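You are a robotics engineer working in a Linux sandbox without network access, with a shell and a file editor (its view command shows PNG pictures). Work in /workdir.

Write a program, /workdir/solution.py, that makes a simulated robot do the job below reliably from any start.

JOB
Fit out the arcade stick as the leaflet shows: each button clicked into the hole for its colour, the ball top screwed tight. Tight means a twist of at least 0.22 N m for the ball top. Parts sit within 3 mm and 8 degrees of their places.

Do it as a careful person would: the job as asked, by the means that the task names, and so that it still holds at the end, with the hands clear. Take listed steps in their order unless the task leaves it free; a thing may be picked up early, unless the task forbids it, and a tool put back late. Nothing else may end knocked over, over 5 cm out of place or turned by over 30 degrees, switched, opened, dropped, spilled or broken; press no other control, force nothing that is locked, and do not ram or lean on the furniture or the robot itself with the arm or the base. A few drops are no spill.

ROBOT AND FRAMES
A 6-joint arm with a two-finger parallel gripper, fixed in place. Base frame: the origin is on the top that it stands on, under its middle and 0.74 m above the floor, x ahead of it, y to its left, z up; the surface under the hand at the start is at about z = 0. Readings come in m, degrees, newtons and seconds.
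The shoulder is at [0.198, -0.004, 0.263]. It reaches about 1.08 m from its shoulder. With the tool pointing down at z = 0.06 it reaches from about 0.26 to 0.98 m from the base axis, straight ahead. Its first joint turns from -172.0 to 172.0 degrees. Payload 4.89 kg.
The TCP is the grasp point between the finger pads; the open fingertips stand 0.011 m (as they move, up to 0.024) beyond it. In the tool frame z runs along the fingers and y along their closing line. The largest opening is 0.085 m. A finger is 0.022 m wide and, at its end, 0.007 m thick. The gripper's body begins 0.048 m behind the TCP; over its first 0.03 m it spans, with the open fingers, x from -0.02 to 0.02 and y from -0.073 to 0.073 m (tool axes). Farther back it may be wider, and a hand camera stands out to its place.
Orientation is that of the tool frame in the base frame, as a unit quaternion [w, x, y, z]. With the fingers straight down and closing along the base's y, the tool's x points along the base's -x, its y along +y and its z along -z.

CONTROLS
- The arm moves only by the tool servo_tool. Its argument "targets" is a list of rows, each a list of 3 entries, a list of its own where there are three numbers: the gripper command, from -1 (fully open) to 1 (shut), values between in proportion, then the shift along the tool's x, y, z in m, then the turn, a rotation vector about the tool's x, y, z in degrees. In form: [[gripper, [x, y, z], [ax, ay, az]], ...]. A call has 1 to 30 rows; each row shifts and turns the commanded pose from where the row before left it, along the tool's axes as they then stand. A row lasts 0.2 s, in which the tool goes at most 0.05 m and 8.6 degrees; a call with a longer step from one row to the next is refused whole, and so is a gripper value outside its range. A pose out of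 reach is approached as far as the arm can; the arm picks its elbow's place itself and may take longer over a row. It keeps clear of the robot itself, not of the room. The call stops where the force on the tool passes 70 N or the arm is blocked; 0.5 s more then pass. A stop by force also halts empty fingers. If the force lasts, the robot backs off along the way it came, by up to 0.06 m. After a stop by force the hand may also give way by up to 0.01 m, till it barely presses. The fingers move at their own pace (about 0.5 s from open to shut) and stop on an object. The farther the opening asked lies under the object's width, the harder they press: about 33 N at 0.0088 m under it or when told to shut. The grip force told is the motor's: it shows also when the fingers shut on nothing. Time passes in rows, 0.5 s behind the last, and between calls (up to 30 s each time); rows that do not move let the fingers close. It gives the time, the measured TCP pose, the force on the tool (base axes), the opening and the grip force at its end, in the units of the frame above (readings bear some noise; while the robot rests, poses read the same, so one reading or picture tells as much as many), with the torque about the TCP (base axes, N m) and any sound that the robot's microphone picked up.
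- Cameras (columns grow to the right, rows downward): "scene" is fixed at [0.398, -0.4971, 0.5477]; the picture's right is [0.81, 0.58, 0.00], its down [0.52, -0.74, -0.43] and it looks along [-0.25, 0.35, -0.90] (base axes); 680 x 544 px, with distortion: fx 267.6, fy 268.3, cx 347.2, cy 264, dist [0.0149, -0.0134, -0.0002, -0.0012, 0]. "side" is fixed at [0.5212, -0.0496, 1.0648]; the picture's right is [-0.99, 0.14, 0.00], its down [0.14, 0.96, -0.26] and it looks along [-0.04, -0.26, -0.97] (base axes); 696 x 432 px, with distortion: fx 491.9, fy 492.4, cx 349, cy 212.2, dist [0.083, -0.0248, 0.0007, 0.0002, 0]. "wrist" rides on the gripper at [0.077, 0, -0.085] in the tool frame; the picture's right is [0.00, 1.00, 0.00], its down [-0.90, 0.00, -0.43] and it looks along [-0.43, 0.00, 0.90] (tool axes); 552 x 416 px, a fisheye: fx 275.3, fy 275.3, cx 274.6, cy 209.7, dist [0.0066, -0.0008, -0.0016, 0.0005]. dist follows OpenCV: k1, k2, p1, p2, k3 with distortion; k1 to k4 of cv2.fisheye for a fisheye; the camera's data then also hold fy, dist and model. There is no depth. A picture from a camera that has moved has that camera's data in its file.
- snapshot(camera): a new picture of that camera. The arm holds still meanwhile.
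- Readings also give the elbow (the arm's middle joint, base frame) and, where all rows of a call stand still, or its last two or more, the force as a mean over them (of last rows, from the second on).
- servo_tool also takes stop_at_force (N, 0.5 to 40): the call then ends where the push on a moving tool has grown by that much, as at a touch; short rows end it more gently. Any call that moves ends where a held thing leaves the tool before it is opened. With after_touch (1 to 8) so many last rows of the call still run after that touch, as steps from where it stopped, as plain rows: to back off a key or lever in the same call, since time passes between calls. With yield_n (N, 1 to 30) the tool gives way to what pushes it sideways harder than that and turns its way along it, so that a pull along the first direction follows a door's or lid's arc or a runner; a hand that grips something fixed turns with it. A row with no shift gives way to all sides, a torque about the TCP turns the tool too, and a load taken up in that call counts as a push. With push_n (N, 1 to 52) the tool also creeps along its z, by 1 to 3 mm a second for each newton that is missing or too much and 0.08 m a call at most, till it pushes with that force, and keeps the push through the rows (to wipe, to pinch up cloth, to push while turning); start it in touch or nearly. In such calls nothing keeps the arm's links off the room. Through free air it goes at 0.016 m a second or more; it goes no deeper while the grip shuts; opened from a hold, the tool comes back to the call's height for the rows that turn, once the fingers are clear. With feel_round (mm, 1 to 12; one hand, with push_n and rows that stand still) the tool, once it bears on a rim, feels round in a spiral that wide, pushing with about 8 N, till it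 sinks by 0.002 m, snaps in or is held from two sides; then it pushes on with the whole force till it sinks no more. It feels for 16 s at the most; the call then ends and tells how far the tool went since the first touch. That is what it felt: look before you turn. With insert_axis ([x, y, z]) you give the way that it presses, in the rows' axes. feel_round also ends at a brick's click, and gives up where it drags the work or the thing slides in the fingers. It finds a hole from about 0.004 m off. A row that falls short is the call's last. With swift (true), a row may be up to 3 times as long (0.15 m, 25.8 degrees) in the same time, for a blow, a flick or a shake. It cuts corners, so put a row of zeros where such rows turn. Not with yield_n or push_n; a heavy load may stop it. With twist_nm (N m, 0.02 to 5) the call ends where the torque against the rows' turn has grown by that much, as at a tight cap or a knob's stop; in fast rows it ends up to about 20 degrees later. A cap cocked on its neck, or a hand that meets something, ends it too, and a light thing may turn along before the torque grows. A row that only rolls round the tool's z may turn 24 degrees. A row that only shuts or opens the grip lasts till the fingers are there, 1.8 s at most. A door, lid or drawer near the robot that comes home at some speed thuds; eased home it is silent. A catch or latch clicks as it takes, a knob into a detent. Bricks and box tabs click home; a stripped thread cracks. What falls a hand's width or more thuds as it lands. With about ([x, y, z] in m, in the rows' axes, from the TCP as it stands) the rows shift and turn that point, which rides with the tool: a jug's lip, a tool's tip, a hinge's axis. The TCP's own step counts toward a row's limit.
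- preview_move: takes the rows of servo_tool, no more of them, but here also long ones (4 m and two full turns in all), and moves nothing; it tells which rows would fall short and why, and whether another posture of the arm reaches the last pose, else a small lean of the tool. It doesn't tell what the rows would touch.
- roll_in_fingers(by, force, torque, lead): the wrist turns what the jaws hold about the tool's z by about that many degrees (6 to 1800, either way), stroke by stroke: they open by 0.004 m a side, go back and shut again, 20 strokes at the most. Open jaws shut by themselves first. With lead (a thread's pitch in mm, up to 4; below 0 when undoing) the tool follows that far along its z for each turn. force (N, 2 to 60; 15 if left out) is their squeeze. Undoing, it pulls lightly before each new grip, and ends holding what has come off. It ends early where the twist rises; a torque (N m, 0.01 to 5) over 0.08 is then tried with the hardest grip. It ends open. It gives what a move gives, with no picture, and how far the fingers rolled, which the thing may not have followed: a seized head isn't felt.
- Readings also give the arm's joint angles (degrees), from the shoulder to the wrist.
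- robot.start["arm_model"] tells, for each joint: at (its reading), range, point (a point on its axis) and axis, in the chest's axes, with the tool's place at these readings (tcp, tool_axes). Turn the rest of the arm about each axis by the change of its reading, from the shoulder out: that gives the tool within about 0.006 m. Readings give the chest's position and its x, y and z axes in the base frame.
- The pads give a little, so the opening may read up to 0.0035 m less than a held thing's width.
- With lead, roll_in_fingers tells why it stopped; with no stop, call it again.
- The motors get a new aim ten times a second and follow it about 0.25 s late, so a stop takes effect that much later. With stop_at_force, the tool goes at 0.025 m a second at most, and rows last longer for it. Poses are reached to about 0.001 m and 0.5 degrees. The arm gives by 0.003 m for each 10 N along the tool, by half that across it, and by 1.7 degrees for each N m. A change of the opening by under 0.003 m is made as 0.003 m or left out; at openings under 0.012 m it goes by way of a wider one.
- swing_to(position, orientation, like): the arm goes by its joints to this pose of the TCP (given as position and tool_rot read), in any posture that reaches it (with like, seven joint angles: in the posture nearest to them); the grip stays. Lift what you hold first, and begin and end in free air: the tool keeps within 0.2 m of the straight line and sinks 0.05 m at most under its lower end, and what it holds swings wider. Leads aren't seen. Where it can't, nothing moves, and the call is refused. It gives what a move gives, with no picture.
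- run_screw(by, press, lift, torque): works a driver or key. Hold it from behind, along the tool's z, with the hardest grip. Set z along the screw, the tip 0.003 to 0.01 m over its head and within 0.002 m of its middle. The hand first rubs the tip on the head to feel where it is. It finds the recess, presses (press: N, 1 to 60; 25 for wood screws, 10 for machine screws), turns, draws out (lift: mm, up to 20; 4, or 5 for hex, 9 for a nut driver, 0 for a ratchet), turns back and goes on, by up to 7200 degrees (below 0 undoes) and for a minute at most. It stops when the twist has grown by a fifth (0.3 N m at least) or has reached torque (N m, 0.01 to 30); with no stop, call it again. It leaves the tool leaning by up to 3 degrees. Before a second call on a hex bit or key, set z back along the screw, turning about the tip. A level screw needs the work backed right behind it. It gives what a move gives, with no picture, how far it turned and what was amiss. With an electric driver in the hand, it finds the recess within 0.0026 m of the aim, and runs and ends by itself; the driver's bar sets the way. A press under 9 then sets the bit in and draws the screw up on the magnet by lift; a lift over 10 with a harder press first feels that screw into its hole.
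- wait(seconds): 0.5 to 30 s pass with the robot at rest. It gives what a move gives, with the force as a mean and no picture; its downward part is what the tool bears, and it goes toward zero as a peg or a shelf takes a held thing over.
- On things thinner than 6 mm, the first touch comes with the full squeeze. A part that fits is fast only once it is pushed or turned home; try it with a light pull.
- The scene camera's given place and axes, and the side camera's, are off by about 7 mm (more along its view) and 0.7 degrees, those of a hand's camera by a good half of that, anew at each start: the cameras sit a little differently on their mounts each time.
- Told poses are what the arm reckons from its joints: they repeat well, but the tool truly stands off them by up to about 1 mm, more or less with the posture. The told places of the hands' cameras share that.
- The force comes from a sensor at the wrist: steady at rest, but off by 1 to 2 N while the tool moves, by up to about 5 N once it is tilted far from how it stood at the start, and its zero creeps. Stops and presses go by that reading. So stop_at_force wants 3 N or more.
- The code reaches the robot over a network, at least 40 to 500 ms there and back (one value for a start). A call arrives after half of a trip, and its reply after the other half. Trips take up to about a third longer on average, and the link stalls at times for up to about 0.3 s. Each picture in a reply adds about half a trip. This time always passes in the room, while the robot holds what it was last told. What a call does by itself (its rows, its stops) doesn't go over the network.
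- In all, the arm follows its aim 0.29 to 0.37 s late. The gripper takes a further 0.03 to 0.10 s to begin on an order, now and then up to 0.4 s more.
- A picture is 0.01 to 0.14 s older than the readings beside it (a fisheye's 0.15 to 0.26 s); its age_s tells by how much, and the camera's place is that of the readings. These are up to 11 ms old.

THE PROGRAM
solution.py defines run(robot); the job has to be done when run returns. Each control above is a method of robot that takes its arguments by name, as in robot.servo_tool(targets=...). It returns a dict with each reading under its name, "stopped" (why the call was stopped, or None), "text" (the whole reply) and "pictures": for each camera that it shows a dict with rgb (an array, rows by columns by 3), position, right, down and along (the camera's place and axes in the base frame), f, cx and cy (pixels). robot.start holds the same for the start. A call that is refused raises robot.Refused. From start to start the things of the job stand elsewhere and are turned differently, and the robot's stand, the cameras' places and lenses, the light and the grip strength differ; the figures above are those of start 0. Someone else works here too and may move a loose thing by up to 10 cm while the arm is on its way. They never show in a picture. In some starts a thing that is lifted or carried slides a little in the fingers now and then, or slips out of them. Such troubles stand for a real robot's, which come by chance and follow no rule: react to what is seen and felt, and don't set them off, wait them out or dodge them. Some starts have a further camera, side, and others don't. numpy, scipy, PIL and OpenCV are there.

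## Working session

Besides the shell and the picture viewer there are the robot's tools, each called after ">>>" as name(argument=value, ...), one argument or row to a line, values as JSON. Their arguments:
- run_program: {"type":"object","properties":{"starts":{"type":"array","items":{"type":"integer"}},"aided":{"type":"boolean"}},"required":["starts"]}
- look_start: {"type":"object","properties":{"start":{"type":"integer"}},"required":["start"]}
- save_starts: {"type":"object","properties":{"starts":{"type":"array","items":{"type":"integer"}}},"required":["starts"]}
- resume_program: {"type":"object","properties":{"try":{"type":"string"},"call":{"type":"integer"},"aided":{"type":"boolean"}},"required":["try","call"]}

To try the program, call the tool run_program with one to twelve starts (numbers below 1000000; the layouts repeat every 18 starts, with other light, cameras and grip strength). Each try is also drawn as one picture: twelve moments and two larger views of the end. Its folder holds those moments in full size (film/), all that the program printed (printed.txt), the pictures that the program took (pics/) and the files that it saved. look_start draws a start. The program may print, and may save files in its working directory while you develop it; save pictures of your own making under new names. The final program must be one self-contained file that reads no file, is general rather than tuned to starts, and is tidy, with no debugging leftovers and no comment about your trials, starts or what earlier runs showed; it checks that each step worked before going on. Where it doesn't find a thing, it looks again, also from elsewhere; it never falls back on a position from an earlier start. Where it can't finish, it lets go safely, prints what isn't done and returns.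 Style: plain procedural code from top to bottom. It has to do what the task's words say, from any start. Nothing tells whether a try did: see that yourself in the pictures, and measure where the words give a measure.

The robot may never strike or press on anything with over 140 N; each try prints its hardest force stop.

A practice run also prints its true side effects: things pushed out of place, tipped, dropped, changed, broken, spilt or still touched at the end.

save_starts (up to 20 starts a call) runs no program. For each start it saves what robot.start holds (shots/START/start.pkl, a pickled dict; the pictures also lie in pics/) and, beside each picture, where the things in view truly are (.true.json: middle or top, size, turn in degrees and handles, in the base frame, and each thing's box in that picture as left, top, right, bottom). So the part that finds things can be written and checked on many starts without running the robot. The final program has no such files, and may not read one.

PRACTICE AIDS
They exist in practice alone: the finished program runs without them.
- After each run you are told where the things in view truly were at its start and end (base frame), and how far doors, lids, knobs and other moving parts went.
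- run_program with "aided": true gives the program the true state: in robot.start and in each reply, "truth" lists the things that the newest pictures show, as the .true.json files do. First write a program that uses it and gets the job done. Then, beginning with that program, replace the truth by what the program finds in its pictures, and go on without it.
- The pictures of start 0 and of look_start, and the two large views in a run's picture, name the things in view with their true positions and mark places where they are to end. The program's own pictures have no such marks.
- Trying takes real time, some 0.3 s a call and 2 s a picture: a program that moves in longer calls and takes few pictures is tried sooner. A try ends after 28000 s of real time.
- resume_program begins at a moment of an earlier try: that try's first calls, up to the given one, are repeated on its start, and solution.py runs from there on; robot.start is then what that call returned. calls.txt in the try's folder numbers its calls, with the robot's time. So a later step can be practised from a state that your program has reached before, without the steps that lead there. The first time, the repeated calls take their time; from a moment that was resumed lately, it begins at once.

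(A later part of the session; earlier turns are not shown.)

```bash
cd /workdir && ls && ls src dev runs && wc -l src/*.py
```

```text
__pycache__
dev
pics
runs
shots
solution.py
src
start0
dev:
a.png
base0.py
build.sh
cal010.pkl
calib.py
cam.py
collect.py
corr0.npy
corr0b.npy
corr6.npy
crops.py
data.py
e1.py
e2.py
e3.py
e4.py
e5.py
fit010.pkl
fit1.py
geo2.py
handgeo.py
layouts.py
lg.sh
m1.png
m2.png
m3.png
mkset.py
mont.py
py
recal.py
resume.py
set010.pkl
t_avg.py
t_blob.py
t_cal.py
t_col.py
t_fit.py
t_hand.py
t_holes.py
t_holes2.py
t_leaf.py
t_meas.py
t_mem.py
t_seat.py
t_shape.py
t_slv.py
wrap.py

runs:
002_start6
003_start0
004_start0
005_start0
006_start0
007_start6
008_start0
009_start10
010_start19
010_start20
010_start21
010_start22
010_start24
010_start25
010_start26
010_start29
010_start30
010_start31
010_start33
010_start34
011_start36
011_start42
011_start47
012_start36
013_start36
014_start36
015_start36
016_start36
017_start36
018_start36
019_start36

src:
1_const.py
2_arm.py
3_move.py
4_camera.py
5_case.py
6_parts.py
7_hand.py
8_fit.py
  113 src/1_const.py
  131 src/2_arm.py
  146 src/3_move.py
  109 src/4_camera.py
  160 src/5_case.py
  278 src/6_parts.py
  227 src/7_hand.py
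  202 src/8_fit.py
 1366 total
```

```bash
cd /workdir && cat src/1_const.py src/2_arm.py src/3_move.py src/4_camera.py
```

```text
"""Fits out the arcade stick: back row of buttons, front row, shaft sleeve, dust washer, ball top.

Lengths are in metres. The kit frame has its origin on the table under the middle of the case,
x toward the buttons' end of the case, y toward the leaflet and z up.
"""
from types import SimpleNamespace

import cv2
import numpy as np
from scipy.optimize import least_squares
from scipy.spatial.transform import Rotation

UP = np.array([0.0, 0.0, 1.0])

# The kit, in the kit frame. The holes are listed in the leaflet's order.
MAT_Z, RAIL_Z, PANEL_Z = 0.008, 0.023, 0.060
BOARD_HALF, CASE_HALF, RAIL_WIDTH = (0.350, 0.145), (0.154, 0.104), 0.012
HOLE_COLOURS = ["white", "yellow", "orange", "red", "white", "green", "teal", "blue"]
HOLES = np.array([[113.75, 22.75, 60], [77.25, 29.75, 60], [40.75, 29.75, 60], [4.25, 15.75, 60],
                  [106.75, -17.25, 60], [70.25, -10.25, 60], [33.75, -10.25, 60], [-2.75, -24.25, 60]]) / 1000
HOLE_RADIUS = 0.0152
SHAFT = np.array([-0.085, -0.0022, PANEL_Z])
SHAFT_HEIGHT = 0.039
STUDS = [(-0.280, 0.0, 0.012, 0.019), (-0.225, 0.075, 0.003, 0.018), (-0.225, -0.075, 0.003, 0.018)]  # x, y, radius, top
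LEAFLET_FOOT, LEAFLET_HALF, LEAFLET_TOP, LEAFLET_LEAN = 0.1635, 0.210, 0.265, np.radians(28)
WALL_Y = 0.37
NEAR_STATIONS = [(0.27, 0.03), (0.0, 0.03), (-0.25, 0.03)]
FAR_STATIONS = [(-0.42, 0.15), (-0.35, -0.20), (0.0, -0.22), (0.35, -0.20), (0.48, 0.0), (0.35, 0.22), (0.1, 0.12), (-0.1, 0.12)]

# What goes where, in the leaflet's order: kind, colour, and the place of the part's reference point once it is fitted.
STEPS = [("button", colour, hole + 0.002 * UP) for colour, hole in zip(HOLE_COLOURS, HOLES)]
STEPS += [("sleeve", "brass", SHAFT + 0.0145 * UP), ("washer", "white", SHAFT + 0.002 * UP), ("ball", "red", SHAFT + 0.044 * UP)]
TIGHT, THREAD_PITCH = 0.22, 1.0  # N m, mm

# The parts are solids of revolution, from `low` to `high` about a reference point and within `span` of it.
# `pieces` are their convex pieces as (radius, height) lists. The pads close on the axis at the height `grip`,
# which then lies one of `depths` behind the fingertips. A grasp may lean by `lean` degrees to fit the part at once.
BALL_RADIUS, WASHER_BORE = 0.0175, 0.0073
SHAPES = {
    "button": SimpleNamespace(radius=0.0165, low=-0.024, high=0.007, span=0.027, grip=0.0, depths=(0.005, 0.0015), lean=20, pieces=[
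        [(0.0120, -0.0239), (0.0146, -0.0206), (0.0147, -0.0010)],
        [(0.0165, -0.0010), (0.0165, 0.0011), (0.0155, 0.0021)],
        [(0.0122, 0.0020), (0.0122, 0.0051), (0.0095, 0.0067), (0.0040, 0.0071)]]),
    "sleeve": SimpleNamespace(radius=0.007, low=-0.0145, high=0.0145, span=0.016, grip=0.007, depths=(0.006, 0.003), lean=0, pieces=[
        [(0.0064, -0.0146), (0.0064, 0.0146)]]),
    "washer": SimpleNamespace(radius=0.019, low=-0.002, high=0.0, span=0.019, grip=-0.001, depths=(0.004,), lean=20, pieces=[
        [(0.019, -0.0002), (0.019, 0.0)]]),
    "ball": SimpleNamespace(radius=BALL_RADIUS, low=-0.0152, high=BALL_RADIUS, span=BALL_RADIUS, grip=0.0, depths=(0.009, 0.005), lean=0, pieces=[
        [(BALL_RADIUS * np.cos(a), BALL_RADIUS * np.sin(a)) for a in np.radians(np.arange(-85, 90, 10))]]),
}
SHAPES["head"] = SimpleNamespace(pieces=SHAPES["button"].pieces[1:])  # what shows of a button in its hole
# Hue, its spread and the least saturation of each colour but white.
HUES = {"red": (1, 14, 0.55), "orange": (25, 12, 0.62), "yellow": (50, 14, 0.58), "brass": (56, 15, 0.43),
        "green": (119, 20, 0.40), "teal": (178, 18, 0.50), "blue": (224, 20, 0.48)}

# The robot.
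SHOULDER = np.array([0.06, 0.0, 0.263])
UPPER_ARM, FOREARM, ARM_OFFSET, WRIST_LINK, HAND_LENGTH = 0.425, 0.392, 0.134, 0.100, 0.242
JOINT_LOW = np.radians([-160, -85, 14, -55, 20, -168])
JOINT_HIGH = np.radians([160, 105, 160, 260, 160, 168])
PLATE_MIDDLE, PLATE_HALF = np.array([0.022, -0.050, 0.085]), np.array([0.143, 0.172, 0.017])
MAST = np.array([-0.08, -0.18, 0.0])
FULL_OPENING = 0.085
STAND_OFF = 0.05


class Setback(Exception):
    """Something did not go as planned; the step may be begun again."""


# ---------------------------------------------------------------- geometry

def unit(v):
    return v / np.maximum(np.linalg.norm(v, axis=-1, keepdims=True), 1e-12)


def dot(a, b):
    return np.sum(a * b, axis=-1)


def turn(axis, degrees):
    """Rotation matrices about a unit axis."""
    return Rotation.from_rotvec(np.radians(degrees)[..., None] * np.asarray(axis)).as_matrix()


def angle_between(a, b):
    return np.degrees(np.arccos(np.clip(dot(a, b), -1, 1)))


def frame_along(axis):
    """A rotation matrix whose z column is the given axis."""
    x = unit(np.cross([0.0, 1.0, 0.0] if abs(axis[1]) < 0.9 else [1.0, 0.0, 0.0], axis))
    return np.column_stack([x, np.cross(axis, x), axis])


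def tool_axes(heading, pitch=0.0):
    """Tool pointing down, looking toward `heading`; at a pitch of 25 degrees its camera looks straight down."""
    return turn(UP, heading) @ np.diag([-1.0, 1.0, -1.0]) @ turn([0, 1, 0], pitch)


def circle(count):
    a = np.linspace(0, 2 * np.pi, count, endpoint=False)
    return np.column_stack([np.cos(a), np.sin(a), np.zeros(count)])


def from_kit(kit, points):
    return np.asarray(points) @ turn(UP, kit.heading).T + kit.origin


def to_kit(kit, points):
    return (np.asarray(points) - kit.origin) @ turn(UP, kit.heading)


# ---------------------------------------------------------------- the arm and what it must keep clear of

def joints_for(p, axes):
    """Joint angles (elbow up) for tool poses; NaN where a pose is out of reach or of a joint's range."""
    x, z = axes[..., 0], axes[..., 2]
    w = p - HAND_LENGTH * z - SHOULDER
    with np.errstate(invalid="ignore"):
        q1 = np.arctan2(w[..., 1], w[..., 0]) - np.arcsin(ARM_OFFSET / np.hypot(w[..., 0], w[..., 1]))
        ahead = np.stack([np.cos(q1), np.sin(q1), 0 * q1], -1)
        side = np.cross(UP, ahead)
        link = unit(np.cross(z, side))
        v = w - WRIST_LINK * link
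        out, high = dot(v, ahead), v[..., 2]
        q3 = np.arccos((out ** 2 + high ** 2 - UPPER_ARM ** 2 - FOREARM ** 2) / (2 * UPPER_ARM * FOREARM))
        q2 = np.arctan2(out, high) - np.arctan2(FOREARM * np.sin(q3), UPPER_ARM + FOREARM * np.cos(q3))
        q4 = q2 + q3 + np.arctan2(link[..., 2], dot(link, ahead))
        q5 = np.arccos(np.clip(dot(z, side), -1, 1))
    q6 = np.arctan2(-dot(x, np.cross(z, link)), -dot(x, link))
    return np.stack([q1, q2, q3, q4, q5, q6], -1)


def within_range(q, slack=0.0):
    return np.all((q > JOINT_LOW - slack) & (q < JOINT_HIGH + slack), axis=-1)


def arm_at(q):
    """Tool pose, and the places of the arm's joints, for joint angles."""
    q1, q2, q3, q4, q5, q6 = (q[..., i, None] for i in range(6))
    ahead = np.concatenate([np.cos(q1), np.sin(q1), 0 * q1], -1)
    side = np.cross(UP, ahead)
    elbow = SHOULDER + UPPER_ARM * (np.sin(q2) * ahead + np.cos(q2) * UP)
    wrist1 = elbow + FOREARM * (np.sin(q2 + q3) * ahead + np.cos(q2 + q3) * UP)
    link = np.cos(q4 - q2 - q3) * ahead + np.sin(q4 - q2 - q3) * UP
    wrist2 = wrist1 + ARM_OFFSET * side
    wrist3 = wrist2 + WRIST_LINK * link
    z = np.cos(q5) * side + np.sin(q5) * np.cross(side, link)
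    x = -np.cos(q6) * link - np.sin(q6) * np.cross(z, link)
    return SimpleNamespace(p=wrist3 + HAND_LENGTH * z, axes=np.stack([x, np.cross(z, x), z], -1), side=side,
                           elbow=elbow, wrist1=wrist1, wrist2=wrist2, wrist3=wrist3, link=link)


def tip_reach(opening):
    """How far the fingertips stand beyond the TCP."""
    return np.interp(opening, [0, 0.014, 0.033, 0.045, 0.060, 0.085], [0.0243, 0.0243, 0.0233, 0.0218, 0.019, 0.011])


def hand_balls(opening):
    """The hand as balls (x, y, z, radius) in the tool frame; the bulkier members include a margin."""
    tip, half = tip_reach(opening), opening / 2
    balls = []
    for s in (-1, 1):
        for x in (-0.009, -0.003, 0.003, 0.009):
            balls += [(x, s * (half + y), tip - z, 0.002) for y in (0.002, 0.0058) for z in (0.002, 0.009, 0.018)]
        for x in (-0.006, 0.006):
            balls += [(x, s * (half + 0.007), tip - 0.028, 0.007), (x, s * (half + 0.009), tip - 0.041, 0.010)]
        for x in (-0.009, 0.009):
            for t in (0, 1 / 3, 2 / 3, 1):
                balls.append((x, s * ((1 - t) * (half + 0.021) + t * 0.060), (1 - t) * (tip - 0.050) - t * 0.088, 0.014))
        balls += [(0, s * 0.018, z, 0.023) for z in (-0.068, -0.095)]
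        balls += [(-0.042, s * 0.010, z, 0.017) for z in (-0.104, -0.122)]
    balls += [(0, 0, z, 0.046) for z in (-0.135, -0.165, -0.200)]
    balls += [(0.081, 0, -0.109, 0.028), (0.052, 0, -0.125, 0.014)]
    return np.array(balls)


def box_distance(points, middle, half):
    d = np.abs(points - middle) - half
    return np.linalg.norm(np.maximum(d, 0), axis=-1) + np.minimum(d.max(-1), 0)


def rod_distance(points, start, axis, length, radius):
    """Distance to a solid cylinder."""
    v = points - start
    along = dot(v, axis)
    outward = np.sqrt(np.maximum(dot(v, v) - along ** 2, 0)) - radius
    endward = np.abs(along - length / 2) - length / 2
    return np.hypot(np.maximum(outward, 0), np.maximum(endward, 0)) + np.minimum(np.maximum(outward, endward), 0)


def leaflet_distance(leaflet, local):
    v = (local - leaflet.origin) @ turn(UP, leaflet.heading)
    front = v[..., 2] * np.sin(LEAFLET_LEAN) - v[..., 1] * np.cos(LEAFLET_LEAN)
    d = np.stack([np.abs(v[..., 0]) - leaflet.half, front, v[..., 2] - LEAFLET_TOP], -1)
    return np.maximum(np.linalg.norm(np.maximum(d[..., :2], 0), axis=-1) + np.minimum(d[..., :2].max(-1), 0), d[..., 2])


def room_distance(job, points, ignore=()):
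    """Distance from points to the nearest thing: table, kit, leaflet, wall, robot stand and loose parts."""
    local = to_kit(job.kit, points)
    folded = np.abs(local)
    d = [local[..., 2], WALL_Y - local[..., 1], leaflet_distance(job.leaflet, local) - 0.004,
         box_distance(local, 0, [*BOARD_HALF, MAT_Z]), box_distance(local, 0, [*CASE_HALF, PANEL_Z]),
         box_distance(folded, [BOARD_HALF[0] - RAIL_WIDTH / 2, 0, 0], [RAIL_WIDTH / 2, BOARD_HALF[1], RAIL_Z]),
         box_distance(points, PLATE_MIDDLE, PLATE_HALF) - 0.002,
         rod_distance(points, SHOULDER * [1, 1, 0], UP, 0.34, 0.080), rod_distance(points, MAST, UP, 1.2, 0.04)]
    d += [rod_distance(local, np.array([x, y, 0]), UP, top, radius) for x, y, radius, top in STUDS]
    if "shaft" not in ignore:
        d.append(rod_distance(local, SHAFT, UP, SHAFT_HEIGHT, 0.006))
    for part in job.parts:
        if not any(part is other for other in ignore):
            shape = SHAPES[part.kind]
            if part.measured and part.kind != "ball":
                d.append(rod_distance(points, part.p + shape.low * part.axis, part.axis, shape.high - shape.low, shape.radius))
            else:
                d.append(np.linalg.norm(points - part.p, axis=-1) - (shape.radius if part.measured else shape.radius + 0.008))
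    return np.min(d, axis=0)


def clearance(job, p, axes, opening, ignore=(), load=None):
    """Smallest gap between the robot and the room for each tool pose; -1 where the arm cannot take the pose.

    `load` holds further balls that ride with the tool.
    """
    p, axes = np.reshape(p, (-1, 3)), np.reshape(axes, (-1, 3, 3))
    gap = np.full(len(p), -1.0)
    q = joints_for(p, axes)
    balls = hand_balls(opening) if load is None else np.vstack([hand_balls(opening), load])
    for chunk in np.array_split(np.flatnonzero(within_range(q, 1e-3)), len(p) // 500 + 1):
        arm = arm_at(q[chunk])
        hand = p[chunk, None] + balls[:, :3] @ axes[chunk].transpose(0, 2, 1)
        links = np.stack([arm.wrist3, arm.wrist3 - 0.025 * arm.axes[..., 2], arm.wrist2, arm.wrist2 - 0.025 * arm.link,
                          arm.wrist1, arm.wrist1 - 0.02 * arm.side, 0.75 * arm.wrist1 + 0.25 * arm.elbow,
                          0.5 * (arm.wrist1 + arm.elbow)], 1)
        upper = rod_distance(hand, (SHOULDER + 0.138 * arm.side)[:, None] - 0.07 * unit(arm.elbow - SHOULDER)[:, None],
                             unit(arm.elbow - SHOULDER)[:, None], UPPER_ARM + 0.14, 0.075)
        fore = rod_distance(hand, arm.elbow[:, None], unit(arm.wrist1 - arm.elbow)[:, None], FOREARM + 0.04, 0.05)
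        hand_gap = np.minimum(room_distance(job, hand, ignore), np.minimum(upper, fore)) - balls[:, 3]
        gap[chunk] = np.minimum(hand_gap.min(1), room_distance(job, links, ignore).min(1) - 0.065)
    return gap


# ---------------------------------------------------------------- moving

def note_reading(job, reading):
    """Keeps a reply's readings; after a stop the arm's aim is wherever it got to."""
    job.reading = reading
    w, x, y, z = reading["tool_rot"]
    job.p, job.axes = np.array(reading["position"]), Rotation.from_quat([x, y, z, w]).as_matrix()
    job.heard += " " + str(reading.get("heard", ""))
    job.stopped = reading["stopped"] or next((key for key in reading if key.startswith("out of reach")), None)
    if job.stopped:
        aim_here(job)


def aim_here(job):
    job.aim_p, job.aim_axes = job.p, job.axes


def rows_for(job, poses, p, axes):
    rows = []
    for next_p, next_axes in poses:
        rows.append([job.grip, ((next_p - p) @ axes).tolist(),
                     Rotation.from_matrix(axes.T @ next_axes).as_rotvec(degrees=True).tolist()])
        p, axes = next_p, next_axes
    return rows


def follow(job, poses, **options):
    """Leads the tool through poses, a row for each. Tells whether it got to the last."""
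    for first in range(0, len(poses), 30):
        some = poses[first:first + 30]
        rows = rows_for(job, some, job.aim_p, job.aim_axes)
        job.aim_p, job.aim_axes = some[-1]
        note_reading(job, job.robot.servo_tool(targets=rows, **options))
        if job.stopped:
            return False
    return True


def stand_still(job, rows=1, **options):
    return follow(job, [(job.aim_p, job.aim_axes)] * rows, **options)


def set_opening(job, opening):
    grip = float(np.clip(1 - 2 * opening / FULL_OPENING, -1, 1))
    if abs(grip - job.grip) > 1e-6:
        job.grip = grip
        stand_still(job)


def eased(steps):
    """Fractions of a way that starts and ends gently and never goes faster than 1 / steps a row."""
    ramp = np.array([0.3, 0.65])
    speeds = np.concatenate([ramp, np.ones(max(0, int(np.ceil(steps - 1.9)))), ramp[::-1]])
    return np.cumsum(speeds) / speeds.sum()


def line(p0, axes0, p1, axes1, step=0.03):
    spin = Rotation.from_matrix(axes0.T @ axes1).as_rotvec()
    steps = max(np.linalg.norm(p1 - p0) / step, np.degrees(np.linalg.norm(spin)) / 8)
    return [(p0 + t * (p1 - p0), axes0 @ Rotation.from_rotvec(t * spin).as_matrix()) for t in eased(steps)]


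def arc(p0, axes0, p1, axes1):
    """Poses on the way that turns all joints evenly; None if an end is out of reach."""
    q0, q1 = joints_for(p0, axes0), joints_for(p1, axes1)
    if np.isnan(q0 + q1).any():
        return None
    fine = arm_at(np.linspace(q0, q1, 21))
    spins = Rotation.from_matrix(fine.axes[:-1].transpose(0, 2, 1) @ fine.axes[1:]).magnitude()
    steps = 20 * max(np.linalg.norm(np.diff(fine.p, axis=0), axis=1).max() / 0.042, np.degrees(spins.max()) / 8.2)
    way = arm_at(q0 + eased(steps)[:, None] * (q1 - q0))
    return list(zip(way.p, way.axes))


def move_straight(job, p, axes=None, step=0.03, **options):
    way = line(job.aim_p, job.aim_axes, p, job.aim_axes if axes is None else axes, step)
    return follow(job, way + way[-1:], **options)


def feel_to(job, p, force=4.0):
    """Goes slowly toward p and stops at a touch. Tells whether the way was free."""
    return move_straight(job, p, step=0.005, stop_at_force=force)


def settle(job, p, axes):
    """Trims the tool, in free air, onto a pose."""
    for _ in range(3):
        if np.linalg.norm(job.p - p) < 0.0003:
            return
        aim_here(job)
        follow(job, line(job.p, job.axes, p, axes)[1::2] + [(p, axes)])


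def way_gap(job, way, opening, ignore=(), load=None):
    return clearance(job, np.array([p for p, _ in way]), np.array([a for _, a in way]), opening, ignore, load)


def pose_aloft(p, axes, height):
    """A pose above p with the tool pointing down, in easy reach and with about the same wrist angle."""
    flat = (p - SHOULDER) * [1, 1, 0]
    aloft = SHOULDER * [1, 1, 0] + unit(flat) * np.clip(np.linalg.norm(flat), 0.36, 0.80) + UP * max(height, p[2])
    q = joints_for(aloft, tool_axes(0))
    q[5] = np.clip(np.nan_to_num(joints_for(p, axes)[5]), JOINT_LOW[5], JOINT_HIGH[5])
    return aloft, arm_at(q).axes


def plan_travel(job, p, axes):
    """Stretches of a way to a pose that keep clear of everything known; None if there is none."""
    here, goal = (job.aim_p, job.aim_axes), (p, axes)
    opening = job.reading["opening"]
    load = None if job.held is None else np.array([[*job.held.offset, SHAPES[job.held.kind].span]])
    ignore = () if job.held is None else (job.held,)
    first, last = way_gap(job, [here, goal], opening, ignore, load)
    routes = [[goal]]
    for height in (0.14, 0.20, 0.27, 0.34):
        raised = [(np.array([*end[:2], max(end[2], height)]), end_axes) for end, end_axes in (here, goal)]
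        aloft = [pose_aloft(*here, height), pose_aloft(*goal, height)]
        routes += [[raised[0], goal], [raised[1], goal], raised + [goal], [aloft[0], goal], [aloft[1], goal], aloft + [goal]]
    best, best_margin = None, -0.012
    for route in routes:
        stretches = [arc(*a, *b) for a, b in zip([here] + route, route)]
        if any(stretch is None for stretch in stretches):
            continue
        way = sum(stretches, [])
        places = np.array([q for q, _ in way])
        wanted = np.minimum.reduce([np.full(len(way), 0.02),
                                    first + 0.15 * np.linalg.norm(places - here[0], axis=1),
                                    last + 0.15 * np.linalg.norm(places - p, axis=1)])
        margin = np.min(way_gap(job, way, opening, ignore, load) - wanted)
        if margin > best_margin:
            best, best_margin = stretches, margin
        if margin > -0.002:
            break
    return best


def travel(job, p, axes):
    """Goes through free air to a pose. Tells whether it got there."""
    aim_here(job)
    stretches = plan_travel(job, p, axes)
    if stretches is None:
        return False
    stretches[-1] += [(p, axes)]
    return all(follow(job, stretch) for stretch in stretches)


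# ---------------------------------------------------------------- pictures

def make_view(picture):
    left, _, right = np.linalg.svd(np.column_stack([picture["right"], picture["down"], picture["along"]]))
    rgb = np.ascontiguousarray(picture["rgb"][..., :3]).astype(np.float32) / 255
    return SimpleNamespace(rgb=rgb, light=rgb ** 2.2, maps={}, p=np.array(picture["position"]), axes=left @ right,
                           focal=np.array([picture["f"], picture.get("fy", picture["f"])]),
                           centre=np.array([picture["cx"], picture["cy"]]),
                           dist=np.append(picture.get("dist", []), np.zeros(5)), fisheye=picture.get("model") == "fisheye")


def place_camera(view, mount):
    """Corrects a wrist view's told place and axes by what is known of the camera's mount."""
    view.p = view.told_p + mount.offset + view.tool_axes @ mount.shift
    view.axes = view.told_axes @ Rotation.from_rotvec(mount.spin).as_matrix()
    return view


def unhidden(view):
    """An image that is 1 where the wrist camera sees the room, and 0 on the hand and outside the lens's circle."""
    free = np.zeros(view.rgb.shape[:2], np.uint8)
    cv2.circle(free, view.centre.astype(int), int(1.02 * view.focal[0]), 1, -1)
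    balls = hand_balls(view.opening)
    balls = balls[balls[:, 0] < 0.02]
    middles = view.tool_p + balls[:, :3] @ view.tool_axes.T
    for middle, radius in zip(middles, balls[:, 3] + 0.002):
        outline = middle + radius * circle(12) @ frame_along(unit(middle - view.p)).T
        cv2.fillConvexPoly(free, project(view, outline).astype(np.int32), 0)
    return cv2.morphologyEx(free, cv2.MORPH_OPEN, np.ones((25, 25))).astype(np.float32)


def look(job):
    """A picture from the wrist camera. The camera's told place also gives the steadiest reading of the tool's place."""
    view = make_view(job.robot.snapshot(camera="wrist")["pictures"]["wrist"])
    view.told_p, view.told_axes = view.p, view.axes
    view.tool_p, view.tool_axes, view.opening = job.p, job.axes, job.reading["opening"]
    view.free = unhidden(place_camera(view, job.mount))
    job.p = view.told_p + job.mount.offset - job.axes @ job.mount.eye
    return view


def project(view, points):
    v = (points - view.p) @ view.axes
    k = view.dist
    if view.fisheye:
        r = np.hypot(v[..., 0], v[..., 1]) + 1e-12
        t = np.arctan2(r, v[..., 2])
        flat = v[..., :2] * (t * np.polyval([k[3], k[2], k[1], k[0], 1], t * t) / r)[..., None]
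    else:
        flat = np.clip(v[..., :2] / np.maximum(v[..., 2:], 1e-6), -2, 2)
        flat = flat * np.polyval([k[4], k[1], k[0], 1], np.minimum(dot(flat, flat), 3))[..., None]
    return flat * view.focal + view.centre


def rays(view, pixels):
    """Unit directions, in the base frame, of a wrist view's pixels."""
    flat = (pixels - view.centre) / view.focal
    r = np.linalg.norm(flat, axis=-1, keepdims=True) + 1e-12
    t = r
    for _ in range(4):
        t = r / np.polyval([*view.dist[3::-1], 1], t * t)
    return np.concatenate([flat / r * np.sin(t), np.cos(t)], -1) @ view.axes.T


def sample(image, pixels, smooth=False):
    """Image values at a two-dimensional array of pixel places; zero outside the image."""
    return cv2.remap(image, pixels.astype(np.float32), None, cv2.INTER_CUBIC if smooth else cv2.INTER_LINEAR)


def ramp(value, zero, one):
    return np.clip((value - zero) / (one - zero), 0, 1)


def plan_grid(middle, half, cell):
    """Points of a level square grid; columns run along x and rows along y."""
    steps = np.arange(-half, half + cell / 2, cell)
    x, y = np.meshgrid(steps, steps)
    return np.stack([x, y, 0 * x], -1) + middle


def camera_pose(job, target, heading, pitch, distance):
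    """The tool pose from which the wrist camera looks at a target."""
    axes = tool_axes(heading, pitch)
    return target - distance * (axes @ job.mount.gaze) - axes @ job.mount.eye, axes


def in_sight(job, eyes, target, ignore=()):
    """For each eye: is the line to the target free of known things?"""
    along = target + unit(eyes - target)[:, None] * np.linspace(0.012, 0.16, 16)[:, None]
    return room_distance(job, along, ignore).min(1) > 0.008


def go_and_look(job, target, distances, pitches, earlier=(), ignore=()):
    """Looks at a target from a free station close at hand, from another side than the earlier views. None if there is none."""
    poses = [camera_pose(job, target, heading, pitch, distance)
             for heading in range(0, 360, 20) for pitch in pitches for distance in distances]
    p, axes = np.array([pose[0] for pose in poses]), np.array([pose[1] for pose in poses])
    eyes = p + axes @ job.mount.eye
    cost = np.abs(joints_for(p, axes) - joints_for(job.p, job.axes)).max(1) - 3.0 * in_sight(job, eyes, target, ignore)
    cost += np.tile(np.add.outer(0.5 * np.arange(len(pitches)), 0.7 * np.arange(len(distances))).ravel(), 18)
    for view in earlier:
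        cost += 6 * ramp(angle_between(unit(eyes - target), unit(view.p - target)), 55, 0)
    cost[clearance(job, p, axes, job.reading["opening"]) < 0.015] = np.inf
    for i in np.argsort(cost)[:5]:
        if np.isfinite(cost[i]) and travel(job, p[i], axes[i]):
            return look(job)
    return None
```

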